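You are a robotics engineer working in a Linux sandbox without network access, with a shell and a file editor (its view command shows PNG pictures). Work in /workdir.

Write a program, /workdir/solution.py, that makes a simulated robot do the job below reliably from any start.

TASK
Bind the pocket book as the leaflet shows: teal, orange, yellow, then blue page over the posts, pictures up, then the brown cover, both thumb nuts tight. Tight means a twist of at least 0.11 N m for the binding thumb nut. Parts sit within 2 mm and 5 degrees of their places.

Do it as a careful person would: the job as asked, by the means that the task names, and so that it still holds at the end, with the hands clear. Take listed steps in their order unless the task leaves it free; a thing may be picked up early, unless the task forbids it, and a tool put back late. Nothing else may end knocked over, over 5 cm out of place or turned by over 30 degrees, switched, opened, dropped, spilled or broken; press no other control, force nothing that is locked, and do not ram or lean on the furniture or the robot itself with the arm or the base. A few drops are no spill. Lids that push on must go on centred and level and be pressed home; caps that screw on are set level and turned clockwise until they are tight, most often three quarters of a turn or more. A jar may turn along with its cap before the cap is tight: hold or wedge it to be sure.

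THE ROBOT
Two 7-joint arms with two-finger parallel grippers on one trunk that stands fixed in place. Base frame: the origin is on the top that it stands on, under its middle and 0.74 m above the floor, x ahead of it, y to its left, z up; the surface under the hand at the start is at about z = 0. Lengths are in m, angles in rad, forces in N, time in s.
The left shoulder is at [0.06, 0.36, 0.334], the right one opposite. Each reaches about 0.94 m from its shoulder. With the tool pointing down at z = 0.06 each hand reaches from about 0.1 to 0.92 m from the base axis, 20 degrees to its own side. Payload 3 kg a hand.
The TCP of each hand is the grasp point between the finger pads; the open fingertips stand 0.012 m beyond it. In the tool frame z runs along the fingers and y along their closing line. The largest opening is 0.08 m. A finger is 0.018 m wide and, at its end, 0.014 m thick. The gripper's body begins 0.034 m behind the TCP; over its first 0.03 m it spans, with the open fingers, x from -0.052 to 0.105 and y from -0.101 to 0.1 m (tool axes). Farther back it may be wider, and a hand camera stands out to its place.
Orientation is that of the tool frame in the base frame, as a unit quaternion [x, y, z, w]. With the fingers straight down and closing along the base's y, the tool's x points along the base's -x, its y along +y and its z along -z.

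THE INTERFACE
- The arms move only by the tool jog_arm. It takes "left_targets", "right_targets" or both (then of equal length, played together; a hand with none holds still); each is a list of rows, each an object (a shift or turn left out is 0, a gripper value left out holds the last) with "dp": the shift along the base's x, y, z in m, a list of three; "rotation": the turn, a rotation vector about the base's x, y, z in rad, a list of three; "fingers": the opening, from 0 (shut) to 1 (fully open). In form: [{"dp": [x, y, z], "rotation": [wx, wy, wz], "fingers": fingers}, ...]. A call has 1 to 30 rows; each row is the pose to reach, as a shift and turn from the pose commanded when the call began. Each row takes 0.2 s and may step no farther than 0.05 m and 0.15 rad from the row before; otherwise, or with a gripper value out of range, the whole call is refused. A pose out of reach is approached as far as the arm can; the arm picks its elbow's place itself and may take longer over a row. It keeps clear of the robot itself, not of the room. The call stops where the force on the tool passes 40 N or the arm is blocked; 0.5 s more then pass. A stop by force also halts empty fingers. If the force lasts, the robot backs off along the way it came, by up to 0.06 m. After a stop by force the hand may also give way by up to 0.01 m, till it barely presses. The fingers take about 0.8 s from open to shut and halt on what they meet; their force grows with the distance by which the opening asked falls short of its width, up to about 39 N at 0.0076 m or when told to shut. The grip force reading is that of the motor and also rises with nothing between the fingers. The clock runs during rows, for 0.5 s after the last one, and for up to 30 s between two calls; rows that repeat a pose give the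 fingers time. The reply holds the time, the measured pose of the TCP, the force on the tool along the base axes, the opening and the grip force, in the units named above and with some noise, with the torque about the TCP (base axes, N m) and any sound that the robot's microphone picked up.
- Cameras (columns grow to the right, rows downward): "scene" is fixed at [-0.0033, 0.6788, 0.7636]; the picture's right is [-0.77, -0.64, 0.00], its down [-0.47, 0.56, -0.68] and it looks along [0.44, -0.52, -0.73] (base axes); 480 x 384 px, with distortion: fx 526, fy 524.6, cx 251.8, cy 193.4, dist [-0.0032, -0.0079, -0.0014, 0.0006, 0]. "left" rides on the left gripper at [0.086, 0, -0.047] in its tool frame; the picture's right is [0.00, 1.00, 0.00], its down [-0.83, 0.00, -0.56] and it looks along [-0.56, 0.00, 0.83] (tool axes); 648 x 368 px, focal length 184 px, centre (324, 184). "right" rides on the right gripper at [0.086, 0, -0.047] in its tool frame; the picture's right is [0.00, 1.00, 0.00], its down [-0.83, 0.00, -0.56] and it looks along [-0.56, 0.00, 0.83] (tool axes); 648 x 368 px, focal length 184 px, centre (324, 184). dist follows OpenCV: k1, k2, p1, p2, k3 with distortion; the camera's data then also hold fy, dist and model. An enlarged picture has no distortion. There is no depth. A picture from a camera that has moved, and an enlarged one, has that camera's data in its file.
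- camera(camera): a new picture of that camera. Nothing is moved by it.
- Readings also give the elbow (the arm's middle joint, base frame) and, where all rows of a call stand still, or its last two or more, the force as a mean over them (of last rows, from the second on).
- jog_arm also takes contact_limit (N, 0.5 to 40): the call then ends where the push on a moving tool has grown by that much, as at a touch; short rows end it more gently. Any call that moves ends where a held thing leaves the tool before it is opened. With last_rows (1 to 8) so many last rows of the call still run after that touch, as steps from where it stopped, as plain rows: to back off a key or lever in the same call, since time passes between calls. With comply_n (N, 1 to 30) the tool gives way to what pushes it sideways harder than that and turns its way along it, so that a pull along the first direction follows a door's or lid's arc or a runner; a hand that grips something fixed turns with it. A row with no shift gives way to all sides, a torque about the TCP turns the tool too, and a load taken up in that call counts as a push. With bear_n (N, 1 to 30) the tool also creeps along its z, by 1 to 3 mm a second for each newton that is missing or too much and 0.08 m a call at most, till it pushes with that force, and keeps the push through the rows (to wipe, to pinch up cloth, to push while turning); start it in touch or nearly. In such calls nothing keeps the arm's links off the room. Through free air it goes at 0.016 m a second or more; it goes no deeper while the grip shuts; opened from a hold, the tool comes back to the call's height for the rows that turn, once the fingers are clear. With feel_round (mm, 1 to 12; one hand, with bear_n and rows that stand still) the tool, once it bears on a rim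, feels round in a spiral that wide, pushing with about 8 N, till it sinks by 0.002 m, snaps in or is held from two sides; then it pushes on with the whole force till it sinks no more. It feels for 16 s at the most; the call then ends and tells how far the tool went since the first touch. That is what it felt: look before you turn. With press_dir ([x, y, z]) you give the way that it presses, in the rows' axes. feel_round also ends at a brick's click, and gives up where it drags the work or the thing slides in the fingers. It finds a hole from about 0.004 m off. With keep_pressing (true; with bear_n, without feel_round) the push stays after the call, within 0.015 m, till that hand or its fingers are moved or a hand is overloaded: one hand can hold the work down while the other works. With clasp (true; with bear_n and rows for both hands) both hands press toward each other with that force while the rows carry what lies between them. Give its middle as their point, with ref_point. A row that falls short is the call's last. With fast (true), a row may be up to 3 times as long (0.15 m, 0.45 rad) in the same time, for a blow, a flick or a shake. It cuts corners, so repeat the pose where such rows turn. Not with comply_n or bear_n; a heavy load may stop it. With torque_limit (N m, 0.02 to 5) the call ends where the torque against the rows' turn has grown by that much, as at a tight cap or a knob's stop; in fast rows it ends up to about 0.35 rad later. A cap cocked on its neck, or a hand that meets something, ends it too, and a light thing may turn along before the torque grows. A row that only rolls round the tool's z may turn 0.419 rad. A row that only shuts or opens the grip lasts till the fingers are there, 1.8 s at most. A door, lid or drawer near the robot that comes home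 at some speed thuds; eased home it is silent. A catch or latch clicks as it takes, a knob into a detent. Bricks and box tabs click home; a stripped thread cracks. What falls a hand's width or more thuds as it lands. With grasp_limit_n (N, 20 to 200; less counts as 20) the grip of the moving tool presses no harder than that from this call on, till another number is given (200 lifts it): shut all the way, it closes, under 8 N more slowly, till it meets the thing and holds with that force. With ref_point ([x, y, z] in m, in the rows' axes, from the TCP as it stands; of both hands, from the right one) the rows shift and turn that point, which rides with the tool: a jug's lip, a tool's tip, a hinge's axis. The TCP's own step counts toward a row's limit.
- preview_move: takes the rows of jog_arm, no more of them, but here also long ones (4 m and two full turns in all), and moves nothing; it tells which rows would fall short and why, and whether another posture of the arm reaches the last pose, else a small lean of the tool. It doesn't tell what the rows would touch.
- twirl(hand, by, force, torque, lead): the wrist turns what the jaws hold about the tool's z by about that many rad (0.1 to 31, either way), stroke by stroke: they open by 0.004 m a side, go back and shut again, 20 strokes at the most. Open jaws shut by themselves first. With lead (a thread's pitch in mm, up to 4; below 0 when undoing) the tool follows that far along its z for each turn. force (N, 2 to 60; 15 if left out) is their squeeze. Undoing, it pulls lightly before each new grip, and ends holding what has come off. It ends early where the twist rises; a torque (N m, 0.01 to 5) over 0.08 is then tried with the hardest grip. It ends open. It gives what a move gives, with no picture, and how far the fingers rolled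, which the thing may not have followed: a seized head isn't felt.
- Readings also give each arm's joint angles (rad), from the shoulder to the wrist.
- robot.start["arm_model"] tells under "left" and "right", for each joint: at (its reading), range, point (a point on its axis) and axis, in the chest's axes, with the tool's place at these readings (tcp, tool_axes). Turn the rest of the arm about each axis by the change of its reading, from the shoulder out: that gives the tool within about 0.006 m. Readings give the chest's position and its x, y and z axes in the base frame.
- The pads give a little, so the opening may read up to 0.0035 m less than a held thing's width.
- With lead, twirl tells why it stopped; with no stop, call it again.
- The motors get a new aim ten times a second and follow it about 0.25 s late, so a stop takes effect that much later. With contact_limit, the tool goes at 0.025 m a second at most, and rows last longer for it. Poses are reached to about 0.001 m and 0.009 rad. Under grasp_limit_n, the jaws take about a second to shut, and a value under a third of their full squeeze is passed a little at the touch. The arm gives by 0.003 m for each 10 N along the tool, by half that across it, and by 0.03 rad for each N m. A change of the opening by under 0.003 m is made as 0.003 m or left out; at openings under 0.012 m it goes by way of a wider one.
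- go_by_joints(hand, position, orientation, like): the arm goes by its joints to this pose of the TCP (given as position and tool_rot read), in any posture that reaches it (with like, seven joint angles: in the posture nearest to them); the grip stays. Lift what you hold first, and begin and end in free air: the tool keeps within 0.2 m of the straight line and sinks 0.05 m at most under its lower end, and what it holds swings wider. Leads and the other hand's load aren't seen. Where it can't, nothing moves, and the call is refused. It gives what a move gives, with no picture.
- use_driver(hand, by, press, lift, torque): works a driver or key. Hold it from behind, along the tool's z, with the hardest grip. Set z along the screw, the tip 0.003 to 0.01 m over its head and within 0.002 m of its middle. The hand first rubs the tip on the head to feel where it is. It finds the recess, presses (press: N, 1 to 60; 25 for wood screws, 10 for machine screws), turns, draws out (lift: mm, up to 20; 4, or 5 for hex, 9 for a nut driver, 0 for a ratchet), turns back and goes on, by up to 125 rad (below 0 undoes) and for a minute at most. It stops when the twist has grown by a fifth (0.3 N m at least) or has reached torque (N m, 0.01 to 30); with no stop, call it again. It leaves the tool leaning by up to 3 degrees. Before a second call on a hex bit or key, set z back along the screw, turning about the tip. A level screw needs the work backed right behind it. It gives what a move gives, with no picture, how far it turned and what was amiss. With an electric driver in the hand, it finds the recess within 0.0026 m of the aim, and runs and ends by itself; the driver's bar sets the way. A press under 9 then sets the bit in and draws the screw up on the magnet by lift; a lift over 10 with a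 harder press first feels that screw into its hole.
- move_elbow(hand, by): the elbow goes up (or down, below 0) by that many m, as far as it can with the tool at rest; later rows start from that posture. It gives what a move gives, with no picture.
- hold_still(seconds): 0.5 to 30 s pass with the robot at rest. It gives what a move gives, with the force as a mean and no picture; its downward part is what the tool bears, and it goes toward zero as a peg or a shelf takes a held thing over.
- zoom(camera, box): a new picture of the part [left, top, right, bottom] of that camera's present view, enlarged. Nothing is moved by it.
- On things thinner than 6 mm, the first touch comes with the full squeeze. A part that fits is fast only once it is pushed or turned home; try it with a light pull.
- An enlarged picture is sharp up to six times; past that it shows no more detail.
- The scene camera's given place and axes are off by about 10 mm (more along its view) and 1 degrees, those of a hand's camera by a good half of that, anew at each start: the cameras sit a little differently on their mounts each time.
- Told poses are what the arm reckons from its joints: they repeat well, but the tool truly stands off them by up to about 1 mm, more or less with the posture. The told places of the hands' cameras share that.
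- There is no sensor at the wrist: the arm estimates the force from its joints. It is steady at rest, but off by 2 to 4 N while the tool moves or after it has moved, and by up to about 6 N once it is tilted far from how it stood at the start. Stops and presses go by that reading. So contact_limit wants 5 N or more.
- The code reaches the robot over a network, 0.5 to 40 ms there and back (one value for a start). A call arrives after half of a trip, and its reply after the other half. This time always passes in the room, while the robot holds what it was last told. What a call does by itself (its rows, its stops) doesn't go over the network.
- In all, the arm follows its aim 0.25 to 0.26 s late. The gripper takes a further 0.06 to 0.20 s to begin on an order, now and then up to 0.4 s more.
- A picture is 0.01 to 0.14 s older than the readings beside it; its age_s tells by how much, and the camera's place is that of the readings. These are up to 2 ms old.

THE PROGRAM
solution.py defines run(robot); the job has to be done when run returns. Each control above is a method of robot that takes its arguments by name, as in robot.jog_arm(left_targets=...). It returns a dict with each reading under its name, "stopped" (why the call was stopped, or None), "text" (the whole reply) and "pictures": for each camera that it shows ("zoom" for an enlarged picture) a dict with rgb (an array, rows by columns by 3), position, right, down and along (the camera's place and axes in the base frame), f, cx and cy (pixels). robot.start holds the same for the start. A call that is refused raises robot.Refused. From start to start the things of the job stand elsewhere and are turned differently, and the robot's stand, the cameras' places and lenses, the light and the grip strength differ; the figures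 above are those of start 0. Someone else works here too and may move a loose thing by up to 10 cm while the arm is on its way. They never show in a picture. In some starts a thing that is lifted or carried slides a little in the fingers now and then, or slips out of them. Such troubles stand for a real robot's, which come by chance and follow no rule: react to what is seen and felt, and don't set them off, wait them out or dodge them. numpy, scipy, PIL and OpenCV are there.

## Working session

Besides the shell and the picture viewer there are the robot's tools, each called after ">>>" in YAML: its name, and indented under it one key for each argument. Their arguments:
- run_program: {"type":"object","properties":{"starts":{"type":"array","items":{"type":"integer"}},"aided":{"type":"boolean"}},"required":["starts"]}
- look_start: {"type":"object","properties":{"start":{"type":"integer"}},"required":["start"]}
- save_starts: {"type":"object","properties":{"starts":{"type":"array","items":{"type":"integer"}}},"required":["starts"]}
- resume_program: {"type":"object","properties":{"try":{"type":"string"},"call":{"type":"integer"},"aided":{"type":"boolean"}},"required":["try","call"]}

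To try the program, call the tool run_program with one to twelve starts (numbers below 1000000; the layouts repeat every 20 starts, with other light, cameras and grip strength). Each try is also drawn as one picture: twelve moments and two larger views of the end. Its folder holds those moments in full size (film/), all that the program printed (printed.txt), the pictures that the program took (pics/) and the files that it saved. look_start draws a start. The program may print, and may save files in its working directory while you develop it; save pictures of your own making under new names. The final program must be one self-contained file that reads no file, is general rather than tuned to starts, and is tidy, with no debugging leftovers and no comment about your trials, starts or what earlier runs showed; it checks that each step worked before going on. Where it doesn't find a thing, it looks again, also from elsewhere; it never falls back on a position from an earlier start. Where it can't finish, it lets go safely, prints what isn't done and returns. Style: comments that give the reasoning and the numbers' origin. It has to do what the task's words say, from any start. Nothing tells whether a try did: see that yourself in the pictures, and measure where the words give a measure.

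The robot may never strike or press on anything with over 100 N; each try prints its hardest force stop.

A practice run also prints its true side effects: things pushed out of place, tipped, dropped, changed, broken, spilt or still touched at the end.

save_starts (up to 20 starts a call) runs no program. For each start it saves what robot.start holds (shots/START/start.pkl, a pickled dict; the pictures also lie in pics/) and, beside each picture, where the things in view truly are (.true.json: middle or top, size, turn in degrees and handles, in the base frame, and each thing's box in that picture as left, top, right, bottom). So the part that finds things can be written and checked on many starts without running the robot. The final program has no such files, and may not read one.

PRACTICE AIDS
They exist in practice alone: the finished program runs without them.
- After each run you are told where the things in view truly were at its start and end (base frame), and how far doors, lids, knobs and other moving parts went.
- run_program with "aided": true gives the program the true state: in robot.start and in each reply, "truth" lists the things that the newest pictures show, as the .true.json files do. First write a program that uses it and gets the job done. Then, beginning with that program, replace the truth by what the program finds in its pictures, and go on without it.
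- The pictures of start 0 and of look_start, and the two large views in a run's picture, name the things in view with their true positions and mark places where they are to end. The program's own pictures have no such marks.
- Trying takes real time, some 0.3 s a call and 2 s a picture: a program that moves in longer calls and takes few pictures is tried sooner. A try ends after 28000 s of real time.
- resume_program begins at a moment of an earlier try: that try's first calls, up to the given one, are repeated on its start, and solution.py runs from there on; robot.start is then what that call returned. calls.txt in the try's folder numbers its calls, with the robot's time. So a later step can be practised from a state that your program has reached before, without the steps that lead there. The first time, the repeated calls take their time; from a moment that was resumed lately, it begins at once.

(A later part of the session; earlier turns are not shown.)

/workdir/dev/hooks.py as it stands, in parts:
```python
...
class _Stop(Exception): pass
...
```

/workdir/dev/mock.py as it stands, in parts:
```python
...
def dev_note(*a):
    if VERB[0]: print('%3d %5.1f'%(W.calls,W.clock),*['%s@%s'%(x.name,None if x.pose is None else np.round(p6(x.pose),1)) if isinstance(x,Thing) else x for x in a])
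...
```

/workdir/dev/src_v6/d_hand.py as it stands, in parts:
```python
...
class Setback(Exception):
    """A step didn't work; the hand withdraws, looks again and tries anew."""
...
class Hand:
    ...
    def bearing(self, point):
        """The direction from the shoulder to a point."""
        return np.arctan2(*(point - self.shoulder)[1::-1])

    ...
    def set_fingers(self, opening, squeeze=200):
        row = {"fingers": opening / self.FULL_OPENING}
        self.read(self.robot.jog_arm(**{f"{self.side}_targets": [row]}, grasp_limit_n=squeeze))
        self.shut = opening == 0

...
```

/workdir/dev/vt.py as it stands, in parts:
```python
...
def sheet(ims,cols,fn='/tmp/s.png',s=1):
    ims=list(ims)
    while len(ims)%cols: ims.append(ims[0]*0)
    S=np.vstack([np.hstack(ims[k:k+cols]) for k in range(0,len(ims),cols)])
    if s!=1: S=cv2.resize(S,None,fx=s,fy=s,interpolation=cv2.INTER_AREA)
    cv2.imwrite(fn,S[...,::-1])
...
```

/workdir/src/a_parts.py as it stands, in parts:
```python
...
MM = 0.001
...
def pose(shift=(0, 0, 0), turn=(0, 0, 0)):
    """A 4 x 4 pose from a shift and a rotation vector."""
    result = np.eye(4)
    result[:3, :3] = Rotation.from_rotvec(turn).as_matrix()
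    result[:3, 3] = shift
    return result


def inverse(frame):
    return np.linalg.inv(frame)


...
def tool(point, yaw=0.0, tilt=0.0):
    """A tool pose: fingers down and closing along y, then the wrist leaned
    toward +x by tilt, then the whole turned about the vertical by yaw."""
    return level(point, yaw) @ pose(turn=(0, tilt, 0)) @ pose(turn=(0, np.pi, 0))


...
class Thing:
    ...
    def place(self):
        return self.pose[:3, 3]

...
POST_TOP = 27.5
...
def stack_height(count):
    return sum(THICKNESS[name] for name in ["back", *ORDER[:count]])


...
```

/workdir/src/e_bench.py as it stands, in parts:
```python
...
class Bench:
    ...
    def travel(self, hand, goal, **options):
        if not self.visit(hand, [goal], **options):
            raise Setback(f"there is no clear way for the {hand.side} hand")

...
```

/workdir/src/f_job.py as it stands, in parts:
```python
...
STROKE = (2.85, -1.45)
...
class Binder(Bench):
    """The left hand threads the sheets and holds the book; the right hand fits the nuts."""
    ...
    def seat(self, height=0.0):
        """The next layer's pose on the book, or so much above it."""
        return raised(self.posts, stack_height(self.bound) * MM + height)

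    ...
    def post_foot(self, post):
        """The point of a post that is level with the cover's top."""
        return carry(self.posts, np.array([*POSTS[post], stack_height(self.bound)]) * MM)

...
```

```bash
cd /workdir; sed -n 1,270p src/e_bench.py; cat dev/build.py
```

```text
# ---------------------------------------------------------------- the bench

# A thing counts as seen where this share of its edges is borne out. Right fits
# reach 0.6 to 0.9; outlines laid anywhere else stay under about 0.4.
SEEN = 0.5

# Where the cameras survey the bench from, in turn, and where an idle hand waits:
# all above the leaflet's top, and the waiting places beyond the other hand's work.
STATIONS = {"left": [(0.42, 0.10), (0.37, 0.20), (0.38, 0.02)],
            "right": [(0.38, -0.12), (0.36, 0.02), (0.40, -0.25)]}
STATION_HEIGHT = 0.41
RESTS = {"left": [tool((0.36, 0.50, 0.33), 0, 0.6), tool((0.40, 0.45, 0.40), 0, 0.3)],
         "right": [tool((0.50, -0.30, 0.40)), tool((0.45, -0.22, 0.40)), tool((0.42, -0.12, 0.36), 0.8)]}
# The bench stands in a corner, whose walls lie this far behind and to the right of the board's middle.
CORNER = np.array([0.40, -0.75])
# A moving hand keeps this far from the leaflet and the other hand.
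BERTH = 15 * MM
# Leaned by this much, a hand's camera looks straight down.
CAMERA_DOWN = 0.6
# A nut that seems to lean by less stands upright: it can rest no nearer to upright than 0.3 rad.
UPRIGHT = 0.15


class Bench:
    """What is known of the things on the bench, and the ways to look at them
    and to move among them."""

    def __init__(self, robot):
        self.left, self.right = Hand(robot, "left"), Hand(robot, "right")
        self.board, self.leaflet = make_board(), None
        self.bound, self.book = 0, make_book(0)   # how many layers are on the posts, and the whole stack
        self.posts = None                         # the posts' own pose: the layers have play on them
        self.home = None                          # the book's place on the mat
        self.sheets = {name: make_sheet(name) for name in ORDER}   # those still to be bound
        self.nuts, self.on_post = [], {}          # the nuts that lie about, and those on the posts

    def things(self, *but):
        every = [self.board, self.book, *self.sheets.values(), *self.nuts, *self.on_post.values()]
        return [thing for thing in every if thing.pose is not None and thing not in but]

    def ground(self, point, *but):
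        """The height of the highest surface under a point."""
        heights = np.arange(0.06, 0, -MM / 2)
        line = np.column_stack([np.tile(point[:2], (len(heights), 1)), heights])
        return max(heights[thing.gap(line) <= 0].max(initial=0) for thing in self.things(*but))

    # ------------------------------------------------------------ moving

    def is_clear(self, hand, goal, opening, but=(), finger_room=MM, berth=BERTH):
        """Whether a hand at a pose keeps off the table, the things and the other hand."""
        fingers, palm = make_fingers(opening).at(goal), hand.palm.at(goal)
        return (all(part.points[:, 2].min() > room and all(part.distance(t) > room for t in self.things(*but))
                    for part, room in [(fingers, finger_room), (palm, 3 * MM)])
                and self.is_roomy(hand, goal, fingers, berth))

    def is_roomy(self, hand, goal, fingers=None, berth=BERTH):
        """Whether it keeps well off the large obstacles, whose shapes are only roughly known."""
        other = self.right if hand is self.left else self.left
        large = [other.palm.at(other.pose), other.fingers.at(other.pose), self.leaflet]
        parts = [hand.palm.at(goal), fingers or hand.fingers.at(goal)]
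        if self.home is not None:
            back, side = self.home[:2, 3] + CORNER
            # A ball of twine lies along the side wall.
            points = np.concatenate([part.points for part in parts])
            if points[:, 0].max() > back - 0.02 or points[:, 1].min() < side + 0.08:
                return False
        return all(part.distance(thing) > berth for part in parts for thing in large if thing)

    def spares_elbow(self, hand, rows):
        """Whether the elbow, some 0.09 m thick on each side, stays off the side wall.
        Till the board is found, the wall may be as near as the robot's stand allows."""
        limit = -0.42 if self.home is None else self.home[1, 3] + CORNER[1] + 0.13
        path = hand.elbow_path(rows)[:, 1]
        if path.min() < min(limit, path[0] - 5 * MM): dev_note("   elbow would reach", round(path.min(), 3))  #DEV
        return path.min() > min(limit, path[0] - 5 * MM)

    def route(self, hand, goal):
        """The poses to pass on the way to a goal, high enough to clear the book's
        posts and nuts; None if there is no way."""
        parts = [hand.fingers, hand.palm]
        parts += [hand.load.at(hand.grip)] if hand.load else []
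        ceiling = max([thing.points[:, 2].max() for thing in self.things(hand.load)], default=0) + 7 * MM

        def over(frame):
            lowest = min(carry(frame, part.points)[:, 2].min() for part in parts)
            return raised(frame, max(0, ceiling - lowest))

        start, end = over(hand.aim), over(goal)
        middle = (start + end)[:3, 3] / 2
        # Where the straight way passes too near the leaflet, the hand does its turning
        # nearer the robot or higher up; too near the shoulder, it does so farther out.
        places = [middle + shift for shift in [(-0.05, 0, 0), (-0.1, 0, 0.05), (-0.05, 0, 0.2),
                                               (0.07, 0.03, 0), (0.14, 0.05, 0.1)]]
        places += [(x, -y * hand.sense, z) for x, y, z in [(0.3, 0.05, 0.2), (0.4, 0.1, 0.33), (0.46, 0.2, 0.42)]]
        detours = [[]] + [[pose(place - frame[:3, 3]) @ frame for frame in (start, end)] for place in places]
        for detour in detours:
            stops = [start, *detour, end]
            rows = [row for a, b in zip(stops, stops[1:]) for row in hand.way(a, b, 0.04)]
            if all(self.is_roomy(hand, row) for row in rows[:-1]):
                sag = max(over(row)[2, 3] - row[2, 3] for row in rows)
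                stops = [raised(stop, sag) for stop in stops]
                stops = [stop for stop in stops if not any(np.allclose(stop, p) for p in (hand.aim, goal))]
                if self.spares_elbow(hand, hand.rows([*stops, goal])) and hand.can_pass(*stops, goal):
                    return [*stops, goal]
        return None

    def visit(self, hand, goals, **options):
        """Go to the first of some poses that there is a way to. False if there is none."""
        for goal in islice(goals, 12):
            if np.linalg.norm((goal - hand.aim)[:3, 3]) > 0.15:
                hand.raise_elbow(0.6)
            stops = self.route(hand, goal) or hand.raise_elbow(0.2) and self.route(hand, goal)
            if stops:
                hand.go(*stops, **options)
                return True
            dev_note("   no way to", hand.side, p6(goal))  #DEV
        return False

    def travel(self, hand, goal, **options):
        if not self.visit(hand, [goal], **options):
            raise Setback(f"there is no clear way for the {hand.side} hand")

    def rest(self, hand):
        """Take a hand out of the other's way. The places after the first serve as stages on the way to it."""
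        for _ in RESTS[hand.side]:
            if np.abs(hand.aim - RESTS[hand.side][0]).max() < 0.02:
                return
            if not self.visit(hand, RESTS[hand.side]):
                raise Setback(f"the {hand.side} hand has no clear way to its rest")
            hand.raise_elbow(0.3)

    def viewpoints(self, hand, point, distance, tilts, cost):
        """Poses from which a hand's camera can look at a point, in the order of a cost."""
        poses = [hand.camera_to(point, distance, yaw, tilt)
                 for yaw in np.radians(np.arange(0, 360, 30)) for tilt in tilts]
        return (goal for goal in sorted(poses, key=cost)
                if hand.reaches(goal) and self.is_clear(hand, goal, hand.FULL_OPENING, finger_room=12 * MM))

    def look_round(self, hand, thing, distance, count, margin):
        """Close views of a thing from directions at least 25 degrees apart."""
        views = []
        while len(views) < count:
            goals = (goal for back in (0, 0.05, 0.1)
                     for goal in self.viewpoints(hand, thing.place, distance + back, (0, 0.3, CAMERA_DOWN),
                                                 lambda goal: len(hand.way(hand.aim, goal, 1)))
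                     if all((goal @ hand.mount)[:3, 2] @ view.told[:3, 2] < 0.9 for view in views))
            if not self.visit(hand, goals, opening=hand.FULL_OPENING):
                break
            views.append(hand.look(thing, margin=margin))
        if not views:
            raise Setback(f"the {hand.side} hand can't get a close look at the {thing.name}")
        return views

    # ------------------------------------------------------------ finding

    def overview(self, hand):
        """The bench from above: two enlarged halves and the whole picture."""
        goals = [hand.camera_to((x, y, 0), STATION_HEIGHT, 0, CAMERA_DOWN)
                 for x, y in np.roll(STATIONS[hand.side], -hand.surveys, 0)]
        hand.surveys += 1
        if not self.visit(hand, (goal for goal in goals if self.is_roomy(hand, goal)), opening=hand.FULL_OPENING):
            raise Setback(f"the {hand.side} hand can't get over the bench")
        size = hand.lens.rgb.shape[1::-1] * 2
        views = [hand.picture(np.multiply(box, size))
                 for box in [(0.02, 0.12, 0.6, 0.7), (0.4, 0.12, 0.98, 0.7), (0, 0, 1, 1)]]
        if hand.wood is None:
            # Most of such a picture is the bare table.
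            hand.wood = np.median([np.median(tones(view.rgb)[..., 1:], (0, 1)) for view in views[:2]], 0)
        return views

    def spot(self, thing, chart, views):
        """Find the board, the book or a sheet in an overview, lying about flat."""
        name = ["back", *ORDER][self.bound] if thing is self.book else thing.name
        shape = thing.blocks[0]
        places = chart.search(name, shape, 2)
        dev_note("spot", thing.name, [round(float(p[0]), 2) for p in places])  #DEV
        thing.pose = None
        if places[0][0] < 0.5:
            return False
        middle = places[0][1][:3, 3]
        nearest = [min(views[:2], key=lambda view: abs(view.project(middle)[0][0] - view.rgb.shape[1] / 2))]
        top = shape.middle[2] + shape.half[2]
        rest = {self.board: 0, self.book: MAT_TOP * MM}.get(thing, RAIL_TOP * MM)
        guesses = [guess for score, place in places if score > places[0][0] - 0.1
                   for guess in sheet_guesses(place, top, nearest[0], rest + top)]
        best_fit(thing, guesses, FLAT, nearest, 4 * MM, [])
        return True

    def spot_nuts(self, views):
        """Note the loose nuts that an overview shows. Gives all places worth a close
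        look, the likeliest first; what is printed on the pages and the leaflet can look much like brass."""
        chart = Chart(views, level((0.35, -0.05, 15 * MM)), (0.7, 1.1), 1.5 * MM)
        self.nuts, found = [], []
        for score, place in chart.search("nut", make_nut().blocks[0], 80):
            point = place[:3, 3]
            sight = [point[None], views[0].frame[:3, 3]]
            if score < 0.4 or any(nut.hides(*sight)[0] for nut in self.on_post.values()):
                continue
            printed = any(thing.hides(*sight)[0] or thing.gap(point) < 12 * MM for thing in self.things(self.board))
            printed = printed or bool(self.leaflet and self.leaflet.hides(*sight)[0])
            floor = self.ground(along_sight(place, views[0], self.ground(point))[:3, 3])
            nut = make_nut().at(raised(along_sight(place, views[0], floor + 11 * MM), -11 * MM))
            found.append((score - printed, nut))
        found.sort(key=lambda entry: -entry[0])
        self.nuts = [nut for score, nut in found[:len(POSTS) - len(self.on_post)] if score > 0.6]
        dev_note("nuts", [(round(float(s), 2), np.round(n.place, 3).tolist()) for s, n in found[:4]])  #DEV
        return [nut for _, nut in found[:4]]

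    def survey(self):
        """Find the board, the book, the leaflet and all loose things, and
        calibrate the left camera on the way."""
        hand = self.left
        views = self.overview(hand)
        chart = Chart(views, level((0.35, 0.1, 21 * MM)), (0.6, 1.2))
        if not (self.spot(self.board, chart, views) and self.spot(self.book, chart, views)):
            raise Setback("the back cover on its mat isn't to be seen")
        self.leaflet = find_leaflet(Chart(views[2:], level(self.board.place + (0.26, 0, 0)), (0.3, 1.0), 4 * MM))
        self.calibrate(hand, views[:2])
        # The rails lie unevenly, and the back cover is laid out the same way round as they are.
        if self.board.pose[:3, 0] @ self.book.pose[:3, 0] < 0:
            self.board.pose = self.board.pose @ level((0, 0, 0), np.pi)
        chart = Chart(views, level((0.35, 0.1, 21 * MM)), (0.6, 1.2))
        for sheet in self.sheets.values():
            self.spot(sheet, chart, views)
        self.spot_nuts(views)

    def calibrate(self, hand, far_views=(), also=()):
        """Learn how a hand's camera really sits: only with the right mount do the
        mat and the book come out at one place from all sides. Four views are taken
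        as differently turned and leaned as the arm allows, and one from each pose in also."""
        middle = hand.bearing(self.book.place) + 0.3 * hand.sense

        def views_like(yaw, tilt):
            return self.viewpoints(hand, self.book.place, 0.17, (0.3, 0.5, 0.7), lambda goal: (
                abs(hand.heading(goal) - middle - yaw) + abs(np.pi - lean_of(goal) - tilt)))

        choices = [views_like(*wanted) for wanted in [(-1.1, 0.3), (-0.4, 0.7), (0.4, 0.3), (1.1, 0.7)]]
        views = [hand.look(self.book, margin=30 * MM) for goals in choices + [[goal] for goal in also]
                 if self.visit(hand, goals, opening=hand.FULL_OPENING)]
        if len(views) < 3:
            raise Setback(f"the {hand.side} hand can't get enough close looks at the book")
        things, slacks = [self.board, self.book], [FLAT, FLAT]
        heights = [thing.place[2] for thing in things] if hand is self.right else [0, MAT_TOP * MM]
        for reach in (12 * MM, 5 * MM, 2 * MM):
            for thing, height in zip(things, heights):
                thing.pose = level((*thing.place[:2], height), yaw_of(thing.pose))
            fit(things, slacks, views + list(far_views) * (reach < 3 * MM), reach, calibrate=True)
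            if reach < 10 * MM:
                # From afar it is hard to tell on which side the posts are.
                best_fit(self.book, [self.book.pose @ level((0, 0, 0), yaw) for yaw in (0, np.pi)],
                         FLAT, views, MM, [])
        scores = [support(self.book, [view]) for view in views]
        dev_note("calibrated", hand.side, p6(hand.correction), np.round(scores, 2), self.book, self.board)  #DEV
        if min(scores) < SEEN:
            hand.correction = np.eye(4)
            raise Setback(f"the {hand.side} camera's views of the book don't agree")
        self.track_posts(views)
        # The book's place is the middle of the mat. The two arms measure a little differently.
        self.home = level((*self.board.place[:2], self.book.place[2]), yaw_of(self.board.pose))
        if abs(self.home[2, 3] - MAT_TOP * MM) > 3 * MM:
            self.home[2, 3] = MAT_TOP * MM

    def track(self, thing, views, slack, reach):
        """Refit a thing that should be about where it was. False, and no change, if it isn't."""
        twin, others = thing.at(thing.pose), self.things(thing, self.board)
        fit([twin], [slack], views, reach, others)
        score = support(twin, views, others)
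        dev_note("track", round(score, 2), "moved", p6(inverse(thing.pose) @ twin.pose), twin)  #DEV
"""build.py final | dev [extra.py ...] ['python line']"""
import sys,glob,os
src=''.join(open(f).read() for f in sorted(glob.glob('/workdir/src/*.py')))
if sys.argv[1]=='final': src=''.join(l for l in src.splitlines(True) if '#DEV' not in l)
else:
    src+=open('/workdir/dev/hooks.py').read()
    for a in sys.argv[2:]: src+='\n'+(open(a).read() if os.path.exists(a) else a)+'\n'
compile(src,'solution.py','exec'); open('/workdir/solution.py','w').write(src); print(len(src.splitlines()),'lines')
```

```bash
cd /workdir; cat > dev/x11.py <<'E'
DEV_REL=False
_PLAN={13:(dict(orange=(10,30),brown=(0,-38)),(4,2)),17:(dict(teal=(0,-26),blue=(0,28)),(0,13)),23:(dict(teal=(0,145),yellow=(0,24)),(-8,-44)),3:(dict(yellow=(0,-62),blue=(5,60)),(7,-3))}
def _plan(job): return _PLAN[min(_PLAN,key=lambda k:abs(k/100-job.home[1,3]))]
_thread,_offer,_spot=Binder.thread,Binder.offer_nut,Binder.spot_nuts
_did=set()
def _t(self,sheet):
    xy=_plan(self)[0].get(sheet.name)
    if xy and sheet.name not in _did:
        _did.add(sheet.name); h=self.left
        self.travel(h,self.seat((POST_TOP-stack_height(self.bound)+11)*MM)@pose((xy[0]*MM,xy[1]*MM,0))@inverse(h.grip),step=.03)
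        h.load=None; h.set_fingers(.07); raise Setback('TEST drop '+sheet.name)
    return _thread(self,sheet)
def _o(self,nut,post):
    if 'nut' not in _did:
        _did.add('nut'); h=self.right; xy=_plan(self)[1]
        self.other=[n.place.copy() for n in self.nuts if n is not nut]
        T=tool((0,0,0),h.bearing(self.post_foot(post))+STROKE[0]); T[:3,3]=self.post_foot(post)+(xy[0]*MM,xy[1]*MM,21*MM)-(T@h.grip)[:3,3]
        self.travel(h,T,step=.03); h.load=None; h.set_fingers(.06); raise Setback('TEST drop nut')
    return _offer(self,nut,post)
def _s(self,views):
    L=_spot(self,views)
    return [n for n in L if all(np.linalg.norm((n.place-p)[:2])>.02 for p in getattr(self,'other',[]))]
def _r(self,post): dev_note('ON POST',self.on_post[post]); raise _Stop()
Binder.thread,Binder.offer_nut,Binder.run_down,Binder.spot_nuts=_t,_o,_r,_s
E
python3 dev/build.py dev dev/x11.py
```

```text
2065 lines
```

>>> run_program:
  starts: [222,226,227,228]
  aided: true

```text
start 222: the program ran to its end; ended at 587 s after 522 calls; force stops 0; side effects: bk nut0 is still touched; picture: runs/044_start222/film.png
truly, at the start (base frame, m): back cover with posts middle [0.322, 0.127, 0.033], turned -89.0 degrees; teal tabbed page middle [0.319, 0.309, 0.019], turned -89.0 degrees; orange tabbed page middle [0.325, -0.063, 0.019], turned -89.0 degrees; yellow tabbed page middle [0.318, 0.393, 0.019], turned -89.0 degrees; blue tabbed page middle [0.323, 0.021, 0.019], turned -89.0 degrees; brown front cover middle [0.32, 0.229, 0.019], turned -89.0 degrees; binding thumb nut middle [0.262, -0.146, 0.016], turned 143.0 degrees; binding leaflet middle [0.604, 0.084, 0.133], turned -93.0 degrees; ball of twine middle [0.645, -0.555, 0.035], turned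 90.0 degrees; binding project board middle [0.322, 0.127, 0.01], turned -89.0 degrees
truly, at the end (base frame, m): back cover with posts middle [0.322, 0.126, 0.033], turned -90.0 degrees; teal tabbed page middle [0.322, 0.122, 0.024], turned -90.0 degrees; orange tabbed page middle [0.322, 0.123, 0.027], turned -90.0 degrees; yellow tabbed page middle [0.322, 0.122, 0.03], turned -90.0 degrees; blue tabbed page middle [0.322, 0.122, 0.033], turned -90.0 degrees; brown front cover middle [0.322, 0.127, 0.037], turned -90.0 degrees; binding thumb nut middle [0.284, 0.142, 0.051], turned 123.0 degrees; binding thumb nut middle [0.418, -0.158, 0.016], turned -31.0 degrees; binding project board middle [0.322, 0.127, 0.01], turned -89.0 degrees; binding leaflet middle [0.604, 0.084, 0.133], turned -93.0 degrees
Setback: TEST drop orange
Setback: there is no room for the fingers at the orange
Setback: there is no room for the fingers at the orange
Setback: TEST drop brown
Setback: there is no room for the fingers at the brown
Setback: there is no room for the fingers at the brown
Setback: there is no room for the fingers at the brown
Setback: TEST drop nut
Setback: no loose nut is to be seen

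start 226: the program ran to its end; ended at 491 s after 441 calls; force stops 0; side effects: bk nut0 is still touched; picture: runs/044_start226/film.png
truly, at the start (base frame, m): back cover with posts middle [0.27, 0.025, 0.033], turned -90.0 degrees; teal tabbed page middle [0.27, 0.207, 0.019], turned -90.0 degrees; orange tabbed page middle [0.27, -0.165, 0.019], turned -90.0 degrees; yellow tabbed page middle [0.27, 0.291, 0.019], turned -90.0 degrees; blue tabbed page middle [0.27, -0.081, 0.019], turned -90.0 degrees; brown front cover middle [0.27, 0.127, 0.019], turned -90.0 degrees; binding thumb nut middle [0.156, -0.041, 0.007], turned 153.0 degrees; binding thumb nut middle [0.356, -0.377, 0.007], turned -163.0 degrees; binding leaflet middle [0.566, 0.059, 0.133], turned -92.0 degrees; binding project board middle [0.27, 0.025, 0.01], turned -90.0 degrees; ball of twine middle [0.595, -0.655, 0.035], turned 90.0 degrees
truly, at the end (base frame, m): back cover with posts middle [0.271, 0.025, 0.033], turned -91.0 degrees; teal tabbed page middle [0.271, 0.021, 0.024], turned -91.0 degrees; orange tabbed page middle [0.271, 0.021, 0.027], turned -91.0 degrees; yellow tabbed page middle [0.272, 0.021, 0.03], turned -90.0 degrees; blue tabbed page middle [0.271, 0.022, 0.033], turned -91.0 degrees; brown front cover middle [0.272, 0.025, 0.037], turned -91.0 degrees; binding thumb nut middle [0.233, 0.041, 0.051], turned 18.0 degrees; binding thumb nut middle [0.356, -0.377, 0.007], turned -163.0 degrees; binding project board middle [0.27, 0.025, 0.01], turned -90.0 degrees; binding leaflet middle [0.566, 0.059, 0.133], turned -92.0 degrees; tall glass middle [0.597, 0.704, 0.075], turned 90.0 degrees
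Setback: TEST drop yellow
Setback: there is no room for the fingers at the yellow
Setback: the left hand was stopped: stopped in row 4 (left hand): the held thing left the tool; the commanded pose is now the measured one
Setback: TEST drop blue
Setback: there is no room for the fingers at the blue
Setback: TEST drop nut
Setback: the right hand was stopped: stopped in row 7 (right hand): the held thing left the tool; the commanded pose is now the measured one
Setback: the right hand can't get a close look at the nut
Setback: the right hand can't get a close look at the nut

start 227: the program ran to its end; ended at 526 s after 454 calls; force stops 0; side effects: bk nut1 is still touched; picture: runs/044_start227/film.png
truly, at the start (base frame, m): back cover with posts middle [0.32, 0.225, 0.033], turned -90.0 degrees; teal tabbed page middle [0.32, 0.407, 0.019], turned -90.0 degrees; orange tabbed page middle [0.32, 0.035, 0.019], turned -90.0 degrees; yellow tabbed page middle [0.32, 0.491, 0.019], turned -90.0 degrees; blue tabbed page middle [0.32, 0.119, 0.019], turned -90.0 degrees; brown front cover middle [0.32, 0.327, 0.019], turned -90.0 degrees; binding thumb nut middle [0.227, 0.138, 0.016], turned 17.0 degrees; binding thumb nut middle [0.37, -0.028, 0.016], turned 16.0 degrees; binding leaflet middle [0.623, 0.356, 0.133], turned -90.0 degrees; binding project board middle [0.32, 0.225, 0.01], turned -90.0 degrees
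truly, at the end (base frame, m): back cover with posts middle [0.32, 0.225, 0.033], turned -90.0 degrees; teal tabbed page middle [0.32, 0.221, 0.024], turned -90.0 degrees; orange tabbed page middle [0.32, 0.221, 0.027], turned -90.0 degrees; yellow tabbed page middle [0.321, 0.221, 0.03], turned -90.0 degrees; blue tabbed page middle [0.321, 0.221, 0.033], turned -90.0 degrees; brown front cover middle [0.321, 0.225, 0.037], turned -90.0 degrees; binding thumb nut middle [0.227, 0.138, 0.016], turned 17.0 degrees; binding thumb nut middle [0.282, 0.241, 0.051], turned -58.0 degrees; binding project board middle [0.32, 0.225, 0.01], turned -90.0 degrees; binding leaflet middle [0.623, 0.356, 0.133], turned -90.0 degrees
Setback: TEST drop teal
Setback: TEST drop yellow
Setback: there is no room for the fingers at the yellow
Setback: there is no room for the fingers at the yellow
Setback: there is no room for the fingers at the yellow
Setback: TEST drop nut

start 228: the program ran to its end; ended at 561 s after 380 calls; force stops 0; side effects: none; picture: runs/044_start228/film.png
truly, at the start (base frame, m): back cover with posts middle [0.27, 0.175, 0.033], turned -90.0 degrees; teal tabbed page middle [0.27, 0.357, 0.019], turned -90.0 degrees; orange tabbed page middle [0.27, -0.015, 0.019], turned -90.0 degrees; yellow tabbed page middle [0.27, 0.441, 0.019], turned -90.0 degrees; blue tabbed page middle [0.27, 0.069, 0.019], turned -90.0 degrees; brown front cover middle [0.27, 0.277, 0.019], turned -90.0 degrees; binding thumb nut middle [0.243, -0.128, 0.016], turned -134.0 degrees; binding thumb nut middle [0.432, -0.094, 0.007], turned -98.0 degrees; binding leaflet middle [0.555, 0.204, 0.133], turned -94.0 degrees; binding project board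 middle [0.27, 0.175, 0.01], turned -90.0 degrees
truly, at the end (base frame, m): back cover with posts middle [0.27, 0.175, 0.033], turned -90.0 degrees; teal tabbed page middle [0.27, 0.171, 0.025], turned -90.0 degrees; orange tabbed page middle [0.27, 0.171, 0.028], turned -90.0 degrees; yellow tabbed page middle [0.271, 0.171, 0.031], turned -90.0 degrees; blue tabbed page middle [0.335, 0.233, 0.017], turned -85.0 degrees; brown front cover middle [0.27, 0.277, 0.019], turned -90.0 degrees; binding thumb nut middle [0.243, -0.128, 0.016], turned -134.0 degrees; binding thumb nut middle [0.432, -0.094, 0.007], turned -98.0 degrees; binding leaflet middle [0.555, 0.204, 0.133], turned -94.0 degrees; ball of twine middle [0.595, -0.505, 0.035], turned 90.0 degrees
Setback: TEST drop teal
Setback: TEST drop blue
Setback: there is no room for the fingers at the blue
Setback: there is no room for the fingers at the blue
Setback: the blue sheet lies face down
Setback: the blue sheet lies face down
Setback: the blue sheet lies face down
Setback: the blue sheet lies face down
Setback: the blue sheet lies face down
Setback: the blue sheet lies face down
Setback: the blue sheet lies face down
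Setback: the blue sheet lies face down
Setback: the blue sheet lies face down
Setback: the blue sheet lies face down
Setback: the blue sheet lies face down
Stopped: 14 tries failed. Not on the posts: blue, brown. Nuts not tight: 2.
```

```bash
cd /workdir; grep -v "posts \[\| track \|preview" runs/044_start228/dbg.txt | cut -c1-200 | sed -n '/drop blue/,$p' | head -70; ls runs/044_start228/ runs/044_start228/film
```

```text
130 142.6 SETBACK TEST drop blue
131 143.7    swivel left [-0.21 -0.05  0.72  2.79  0.37  0.97  0.2 ] [0.12 0.32 0.65]
132 144.6    raised [-0.21 -0.04  0.72  2.79  0.37  0.97  0.2 ] [0.12 0.32 0.65] [-0.37 -0.61 -0.12  0.01  0.12 -0.1 ]
137 146.9 spot blue [0.97, 0.86]
137 146.9    swivel left [-0.14  0.21  0.81  1.9   0.22  1.58  0.64] [0.19 0.32 0.63]
138 149.9    raised [-0.14  0.21  0.81  1.9   0.22  1.58  0.64] [0.19 0.32 0.63] [ 0.08  0.37 -0.48 -0.03  0.29 -0.21]
144 158.4 found 0.86 True blue@[271.  214.1  26.1 -41.4  -0.9   1.9] err[ 0.1  0.  -0.1] yaw 0.0 tilt 41/41
144 158.4 spot brown [1.18, 0.83]
144 158.4 nuts [(1.74, [0.433, -0.093, 0.0]), (1.71, [0.245, -0.127, 0.009]), (-0.1, [0.63, 0.168, 0.0]), (-0.13, [0.324, 0.186, 0.031])]
144 158.4 seated? 36.77 [-16.27 -16.05] 0.723
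150 175.9 book 0.79 moved [ 0.4  -0.04  0.11 -0.01 -0.28 -0.01] book@[270.3 174.4  18.8  -0.4  -0.2  -0.1] err[ 0.2 -0.4 -0.5] yaw -0.1 tilt 0/0
150 175.9 seated? 36.8 [-16.37 -16.15] 0.723
152 179.5    swivel left [ 0.53 -0.41 -0.78  2.34 -0.35  1.72 -0.06] [0.03 0.45 0.65]
153 180.6    raised [ 0.36 -0.36 -0.63  2.35 -0.3   1.7  -0.12] [0.03 0.42 0.65] [-0.26 -0.12 -0.16  0.21  0.05 -0.03]
155 185.6 push right [195.57 223.98  37.8   -3.27 179.97   0.  ] [243.54 225.73  37.8   -3.27 179.97   0.  ]
159 192.1 SETBACK there is no room for the fingers at the blue
161 196.3    swivel left [ 0.36 -0.36 -0.63  2.35 -0.3   1.7  -0.12] [0.03 0.42 0.65]
162 197.6    raised [ 0.03 -0.3  -0.33  2.35 -0.24  1.67 -0.21] [0.04 0.39 0.66] [-0.31  0.18 -0.07  0.21  0.05 -0.03]
167 199.9 spot blue [1.48, 1.06]
173 209.3 found 0.57 True blue@[292.  230.3  16.1 -13.9   0.4   6. ] err[ 0.4 -1.2  0.5] yaw 1.0 tilt 14/13
173 209.3 nuts [(1.68, [0.433, -0.091, 0.0]), (1.57, [0.245, -0.126, 0.009]), (0.28, [0.636, 0.068, 0.0]), (0.14, [0.323, 0.16, 0.032])]
173 209.3 seated? 62.3 [-18.77 -20.29] 0.242
179 224.2 book 0.78 moved [-0.07  0.06  0.04  0.3  -0.01  0.21] book@[270.2 174.5  18.9  -0.1  -0.2   0.1] err[ 0.2 -0.5 -0.4] yaw 0.1 tilt 0/0
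179 224.2 seated? 62.23 [-18.8  -20.32] 0.242
181 231.9    swivel left [ 0.56 -0.43 -0.81  2.34 -0.36  1.72 -0.04] [0.03 0.45 0.65]
182 233.6    raised [-0.11 -0.29 -0.2   2.36 -0.21  1.66 -0.24] [0.04 0.37 0.66] [-0.01 -0.22  0.1   0.18 -0.07  0.06]
184 239.1 push right [217.39 223.81  31.43  -9.18 179.77   0.  ] [265.14 228.7   31.43  -9.18 179.77   0.  ]
188 245.4 SETBACK there is no room for the fingers at the blue
195 252.0 spot blue [1.38, 0.94]
201 261.1 found 0.68 True blue@[ 334.9  236.6   18.3    7.5 -178.6   19.1] err[ 0.2 -0.7  0.7] yaw 172.8 tilt 168/12
201 261.1 nuts [(1.68, [0.433, -0.091, 0.0]), (1.51, [0.24, -0.137, 0.0]), (0.31, [0.636, 0.068, 0.0]), (-0.09, [0.323, 0.16, 0.032])]
201 261.1 seated? 153.81 [-17.38 -16.4 ] 2.929
207 276.1 book 0.8 moved [ 0.27 -0.05 -0.02 -0.12 -0.03  0.02] book@[270.5 174.5  18.9  -0.2  -0.2   0.2] err[ 0.4 -0.5 -0.4] yaw 0.2 tilt 0/0
207 276.1 seated? 153.65 [-17.35 -16.37] 2.929
207 276.1 SETBACK the blue sheet lies face down
212 278.8 spot blue [1.32, 0.87]
218 288.2 found 0.66 True blue@[ 335.   236.7   18.     7.4 -178.5   19.3] err[ 0.3 -0.5  0.4] yaw 172.2 tilt 168/12
218 288.2 nuts [(1.76, [0.433, -0.093, 0.0]), (1.76, [0.245, -0.127, 0.009]), (-0.08, [0.63, 0.168, 0.0]), (-0.47, [0.699, 0.092, 0.0])]
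218 288.2 seated? 153.81 [-17.72 -16.65] 2.926
224 303.1 book 0.81 moved [ 0.15 -0.06 -0.08 -0.14  0.01 -0.  ] book@[270.6 174.4  18.8  -0.4  -0.2   0.2] err[ 0.6 -0.5 -0.5] yaw 0.2 tilt 0/0
224 303.1 seated? 153.58 [-17.67 -16.6 ] 2.926
224 303.1 SETBACK the blue sheet lies face down
229 305.7 spot blue [1.39, 0.94]
235 314.7 found 0.68 True blue@[ 335.2  236.4   18.1    7.6 -178.6   18.9] err[ 0.5 -0.8  0.5] yaw 172.6 tilt 168/12
235 314.7 nuts [(1.68, [0.433, -0.091, 0.0]), (1.54, [0.245, -0.124, 0.009]), (0.3, [0.636, 0.066, 0.0]), (0.04, [0.322, 0.16, 0.032])]
235 314.7 seated? 153.58 [-17.45 -16.45] 2.931
241 331.6 book 0.79 moved [-0.04  0.01  0.13  0.21  0.03 -0.01] book@[270.6 174.4  18.9  -0.2  -0.2   0.2] err[ 0.5 -0.5 -0.4] yaw 0.2 tilt 0/0
241 331.6 seated? 153.8 [-17.52 -16.52] 2.931
241 331.6 SETBACK the blue sheet lies face down
246 334.3 spot blue [1.39, 0.94]
252 343.2 found 0.67 True blue@[ 335.2  236.5   18.2    7.6 -178.6   19.1] err[ 0.5 -0.7  0.6] yaw 172.9 tilt 168/12
252 343.2 nuts [(1.68, [0.433, -0.091, 0.0]), (1.53, [0.245, -0.124, 0.009]), (0.24, [0.636, 0.068, 0.0]), (0.17, [0.323, 0.16, 0.032])]
252 343.2 seated? 153.86 [-17.43 -16.46] 2.929
258 358.3 book 0.77 moved [0.   0.09 0.01 0.07 0.   0.06] book@[270.6 174.5  18.9  -0.1  -0.2   0.2] err[ 0.5 -0.5 -0.4] yaw 0.2 tilt 0/0
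258 358.3 seated? 153.75 [-17.48 -16.5 ] 2.929
258 358.3 SETBACK the blue sheet lies face down
263 361.1 spot blue [1.3, 0.86]
269 370.5 found 0.67 True blue@[ 335.1  236.5   18.2    7.5 -178.6   19.2] err[ 0.5 -0.7  0.6] yaw 172.8 tilt 168/12
269 370.5 nuts [(1.77, [0.433, -0.093, 0.0]), (1.72, [0.245, -0.127, 0.009]), (-0.04, [0.63, 0.168, 0.0]), (-0.46, [0.699, 0.094, 0.0])]
269 370.5 seated? 153.72 [-17.53 -16.54] 2.928
275 385.2 book 0.81 moved [-0.07 -0.06 -0.36 -0.31  0.01 -0.07] book@[270.5 174.4  18.6  -0.4  -0.1   0.2] err[ 0.5 -0.5 -0.7] yaw 0.2 tilt 0/0
275 385.2 seated? 153.84 [-17.19 -16.2 ] 2.928
275 385.2 SETBACK the blue sheet lies face down
280 387.9 spot blue [1.35, 0.91]
286 396.5 found 0.68 True blue@[ 335.   236.7   17.9    7.5 -178.5   19.1] err[ 0.4 -0.5  0.3] yaw 172.3 tilt 168/12
286 396.5 nuts [(1.68, [0.433, -0.091, 0.0]), (1.56, [0.245, -0.124, 0.009]), (0.3, [0.636, 0.068, 0.0]), (-0.08, [0.321, 0.16, 0.031])]
286 396.5 seated? 153.81 [-17.52 -16.47] 2.928
292 410.8 book 0.81 moved [ 0.01  0.01  0.04  0.06 -0.11  0.04] book@[270.5 174.5  18.6  -0.4  -0.3   0.2] err[ 0.5 -0.5 -0.7] yaw 0.2 tilt 0/0
292 410.8 seated? 153.79 [-17.52 -16.47] 2.928
292 410.8 SETBACK the blue sheet lies face down
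runs/044_start228/:
calls.txt
dbg.txt
film
film.png
pics
printed.txt
solution.py
views.pkl

runs/044_start228/film:
00_0s.png
01_30s.png
02_54s.png
03_82s.png
04_107s.png
05_136s.png
06_169s.png
07_218s.png
08_276s.png
09_352s.png
10_464s.png
11_561s.png
```

View /workdir/runs/044_start228/film.png

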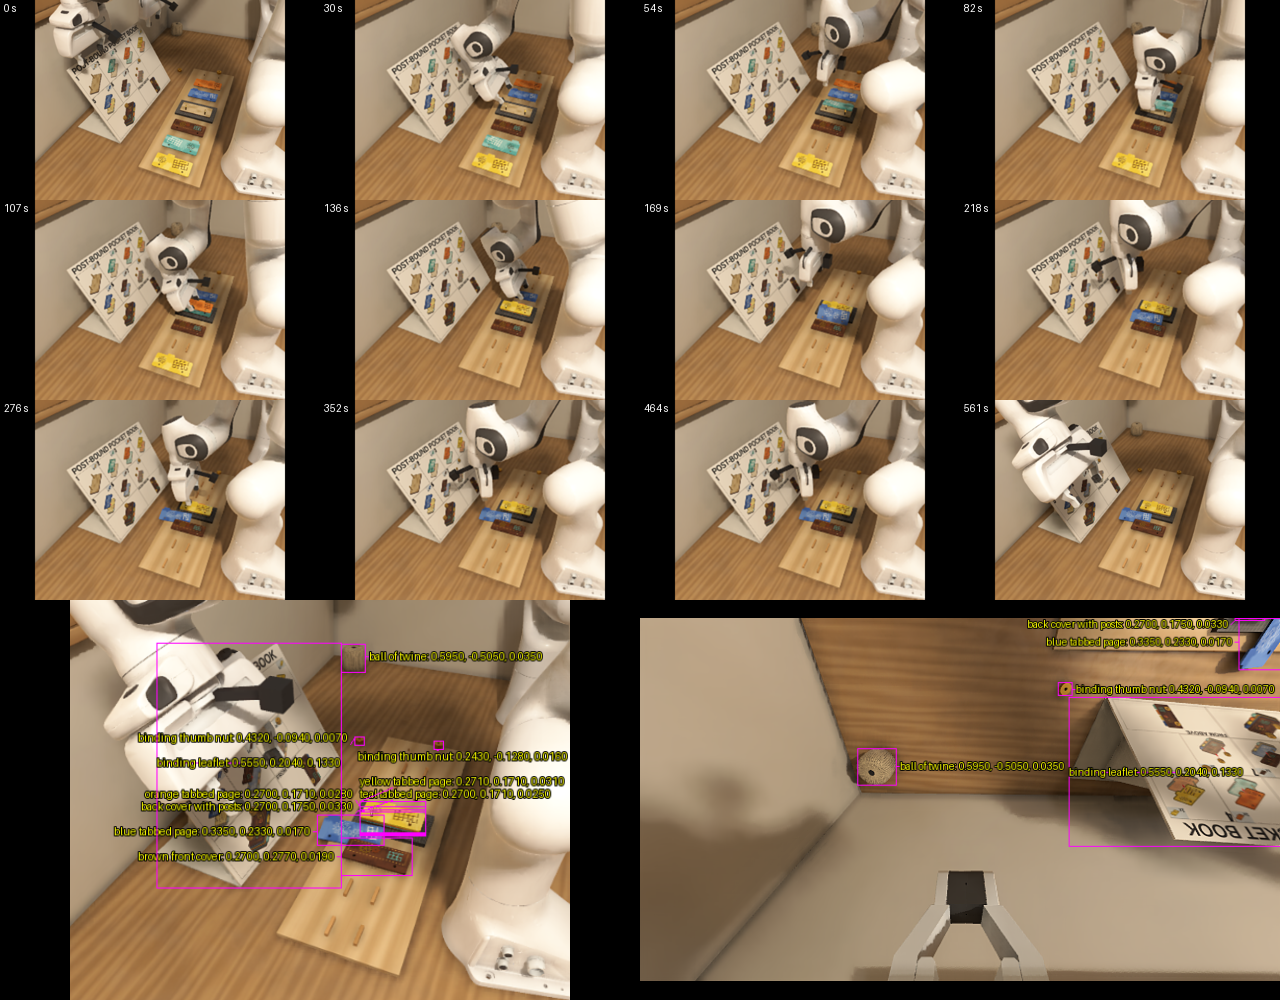

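```bash
cd /workdir; cat dev/t37.py; cat dev/hooks.py | head -90; sed -n '/^def fit/,$p' src/b_sight.py
```

```text
"""first survey on recorded runs"""
import os; os.environ['OMP_NUM_THREADS']='1'; os.environ['OPENBLAS_NUM_THREADS']='1'
exec(open('/workdir/dev/vt.py').read()); exec(open('/workdir/dev/plan.py').read())
D=[d for d in sorted(glob.glob('/workdir/runs/0[2-4]*')) if os.path.exists(d+'/views.pkl') and d.split('/')[-1][:3] in('025','039','040','041','043')]
for d in D[int(sys.argv[1])::2]:
    R=load_run(d); n=int(d.split('start')[1])%20; b,N=setup(n,0); true={t.name:t.place.copy() for t in b.things()}
    far=[v for r,v in R[:3]]; wood=R[4][0]['wood']
    for v in far: v.hand.wood=wood
    chart=Chart(far,level((.35,.1,.021)),(.6,1.2)); o=[]
    for t,name in [(b.board,'board'),(b.book,'back')]+[(s,s.name) for s in b.sheets.values()]:
        pl=chart.search(name,t.blocks[0],2); o.append('%s %.2f/%.2f e%d'%(name[:3],pl[0][0],pl[1][0],np.linalg.norm((pl[0][1][:3,3]-true[t.name])[:2])*1000))
    ks=[i for i,(r,v) in enumerate(R) if r['side']=='right' and r['wood'] is not None and r['tool'][2,3]>.25]
    if ks:
        far=[v for r,v in R[ks[0]:ks[0]+3]]; b,N=setup(n,5); c=b.spot_nuts(far)
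        o.append('nuts '+str([int(min(np.linalg.norm((x.place-t['centre'])[:2]) for t in N)*1000) for x in c[:3]])+' %d'%len(b.nuts))
    print(d.split('/')[-1],' '.join(o),flush=True)


# ---------------------------------------------------------------- DEV hooks
import pickle as _pk, traceback as _tb, time as _time
np.set_printoptions(precision=2, suppress=True, linewidth=220)
_D = dict(out=None, truth=None, clock=0, calls=0, views=[], elbow={}, job=None)
class _Stop(Exception): pass
def p6(T): return np.r_[T[:3, 3] * 1000, np.degrees(turn_of(T))]
def _true(thing):
    if not _D['truth'] or thing.pose is None: return ''
    key = {'book': 'back', 'board': 'board'}.get(thing.name, thing.name)
    c = [t for t in _D['truth'] if key in t['name']]
    if not c: return ''
    mid = carry(thing.pose, {'nut': (0, 0, .007), 'book': (0, 0, .0137), 'board': (0, 0, .0095), 'brown': (0, 0, .002)}.get(thing.name, (0, -.004, .0015)))
    t = min(c, key=lambda t: np.linalg.norm(t['centre'] - mid))
    return ' err%s%s tilt %d/%d' % (np.round((mid - t['centre']) * 1000, 1), '' if key == 'nut' else ' yaw %.1f' % np.degrees(wrap(yaw_of(thing.pose) - np.radians(t['yaw'] + 90))), np.degrees(lean_of(thing.pose)) + .5, t['tilt'])
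def dev_note(*a):
    a = ['%s@%s%s' % (x.name, None if x.pose is None else np.round(p6(x.pose), 1), _true(x)) if isinstance(x, Thing) else x for x in a]
    print('%3d %5.1f' % (_D['calls'], _D['clock']), *a, file=_D['out'], flush=True)
def dev_rel(nut):
    T = _D['truth']
    if not T: return ''
    n = [t for t in T if 'nut' in t['name']]; b = [t for t in T if 'back' in t['name']]
    if not n or not b: return ''
    n = min(n, key=lambda t: np.linalg.norm((t['centre'] - nut.place)[:2]))
    return 'rel %d nz %.0f book %d' % ((n['yaw'] - b[0]['yaw']) % 360, n['centre'][2] * 1000, b[0]['yaw'] + 90)
def dev_view(hand, view, reply):
    j = _D['job']
    _D['views'].append(dict(call=_D['calls'], side=hand.side, told=view.told, f=view.f, centre=view.centre, tool=hand.pose, opening=hand.opening, correction=hand.correction, wood=hand.wood,
                            truth=reply.get('truth'), bound=j.bound, things=[(t.name, t.pose.copy()) for t in j.things()], leaflet=j.leaflet and j.leaflet.pose, posts=j.posts))
def dev_stroke(job, squeeze, widths):
    r = ''
    if _D['truth'] and DEV_REL:
        job.right.robot.zoom(camera='right', box=[270, 150, 378, 211]); n = min(job.on_post.values(), key=lambda n: np.linalg.norm(n.place - job.right.pose[:3, 3])); r = dev_rel(n)
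    dev_note('   stroke', squeeze, ' '.join('%.1f' % (w * 1000) for w in widths), r)
DEV_REL = True
def dev_move(hand, goal, reply):
    if 'out of reach' in reply['text']: dev_note('   OOR', [l for l in reply['text'].splitlines() if 'out of reach' in l][0][:200])
    miss = (hand.pose - goal)[:3, 3] * 1000
    if hand.stopped or np.linalg.norm(miss) > 4: dev_note('   move', hand.side, 'at', p6(hand.pose), 'miss', miss, 'F', hand.force, str(hand.stopped)[:110])
def dev_stage(job, stage):
    dev_note('STAGE', stage, job.leaflet or '', 'cpu %.0f' % _time.process_time())
    if stage in DEV_STOP: raise _Stop()
    if stage in DEV_HOOK: DEV_HOOK[stage](job)
class _Robot:
    def __init__(s, r):
        s._r, s.Refused, s.start = r, r.Refused, dict(r.start); _D['truth'] = r.start.get('truth')
        if 'left' not in (r.start.get('pictures') or {}):
            s.start['pictures'] = {h: r.camera(camera=h)['pictures'][h] for h in ('left', 'right')}
    def __getattr__(s, name):
        def call(**kw):
            try: r = getattr(s._r, name)(**kw)
            except s.Refused as e: dev_note('REFUSED', name, e); raise
            _D['calls'] += 1; _D['clock'] = r.get('clock', _D['clock'])
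            if r.get('truth'): _D['truth'] = r['truth']
            for k in r:
                if any(w in k for w in ('sound', 'heard', 'leant', 'crack', 'click', 'thud', 'microphone')): dev_note('   SOUND', k, str(r[k])[:100])
                elif k not in _D.setdefault('keys', set()) and not any(w in k for w in ('times;', 'stopped in', 'fall short', 'every row', 'joints allow')): _D['keys'].add(k); _D['calls'] > 1 and dev_note('   newkey', k, str(r[k])[:100])
            if name == 'preview_move' and 'fall short' in r['text']: dev_note('   preview', r['text'][:170])
            for h in ('left', 'right'):
                if h + '_elbow' in r:
                    e = np.array(r[h + '_elbow']); m = _D['elbow'].setdefault(h, [e.copy(), e.copy()]); np.minimum(m[0], e, m[0]); np.maximum(m[1], e, m[1])
            return r
        return call
_run, _init = run, Binder.__init__
def _init2(s, robot): _init(s, robot); _D['job'] = s
Binder.__init__ = _init2
DEV_STOP, DEV_HOOK = (), {}
def run(robot):
    _D['out'] = open('dbg.txt', 'w')
    try: _run(_Robot(robot))
    except _Stop: pass
    except Exception: dev_note('CRASH', _tb.format_exc()); print('CRASH')
    dev_note('END elbows', _D['elbow'], 'cpu %.0f' % _time.process_time())
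    _pk.dump(_D['views'], open('views.pkl', 'wb'))
def fit(things, slacks, views, reach, others=(), calibrate=False):
    """Move things till their edges lie on the edges in the pictures.

    A thing's slack says how far it may be from its present pose (m and rad,
    in its own axes); reach is how far off the edges are looked for at first.
    With calibrate, the mount of the camera that took the views is fitted too."""
    hand = views[0].hand
    priors = [thing.pose.copy() for thing in things]
    stiffness = np.concatenate(slacks) ** -2.0
    if calibrate:
        # The task gives a hand camera's error as a good half of 10 mm and 1 degree.
        stiffness = np.concatenate([stiffness, np.repeat([6 * MM, 0.012], 3) ** -2.0])
    for spread in [reach, *np.geomspace(reach, 0.3 * MM, 9), 0.3 * MM]:
        strays = [inverse(prior) @ thing.pose for prior, thing in zip(priors, things)]
        strays += [hand.correction] * calibrate
        normal = np.diag(stiffness)
        pull = -stiffness * np.concatenate([[*s[:3, 3], *turn_of(s)] for s in strays])
        for view in views:
            frame = view.frame
            for k, thing in enumerate(things):
                hiders = [*others, *(t for t in things if t is not thing)]
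                points, pixels, depth, normals = view.outline(thing, hiders)
                if not len(points):
                    continue
                window = np.maximum(spread * view.f / depth, 1.0)
                offset, weight = view.find_edges(pixels, normals, window)
                # How far an edge moves in the picture for a move of its point, in camera axes.
                slant = (normals * (pixels - view.centre)).sum(1) / view.f
                gain = np.column_stack([normals, -slant]) * (view.f / depth)[:, None]
                own = gain @ frame[:3, :3].T @ thing.pose[:3, :3]
                rows = np.zeros((len(points), len(stiffness)))
                rows[:, 6 * k:6 * k + 6] = np.hstack([own, np.cross(carry(inverse(thing.pose), points), own)])
                if calibrate:
                    rows[:, -6:] = -np.hstack([gain, np.cross(carry(inverse(frame), points), gain)])
                weighted = rows * (weight / window ** 2)[:, None]
                normal += weighted.T @ rows
                pull += weighted.T @ offset
        steps = np.linalg.solve(normal, pull).reshape(-1, 6)
        for thing, step in zip(things, steps):
            thing.pose = thing.pose @ pose(step[:3], step[3:])
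        if calibrate:
            hand.correction = hand.correction @ pose(steps[-1, :3], steps[-1, 3:])
```

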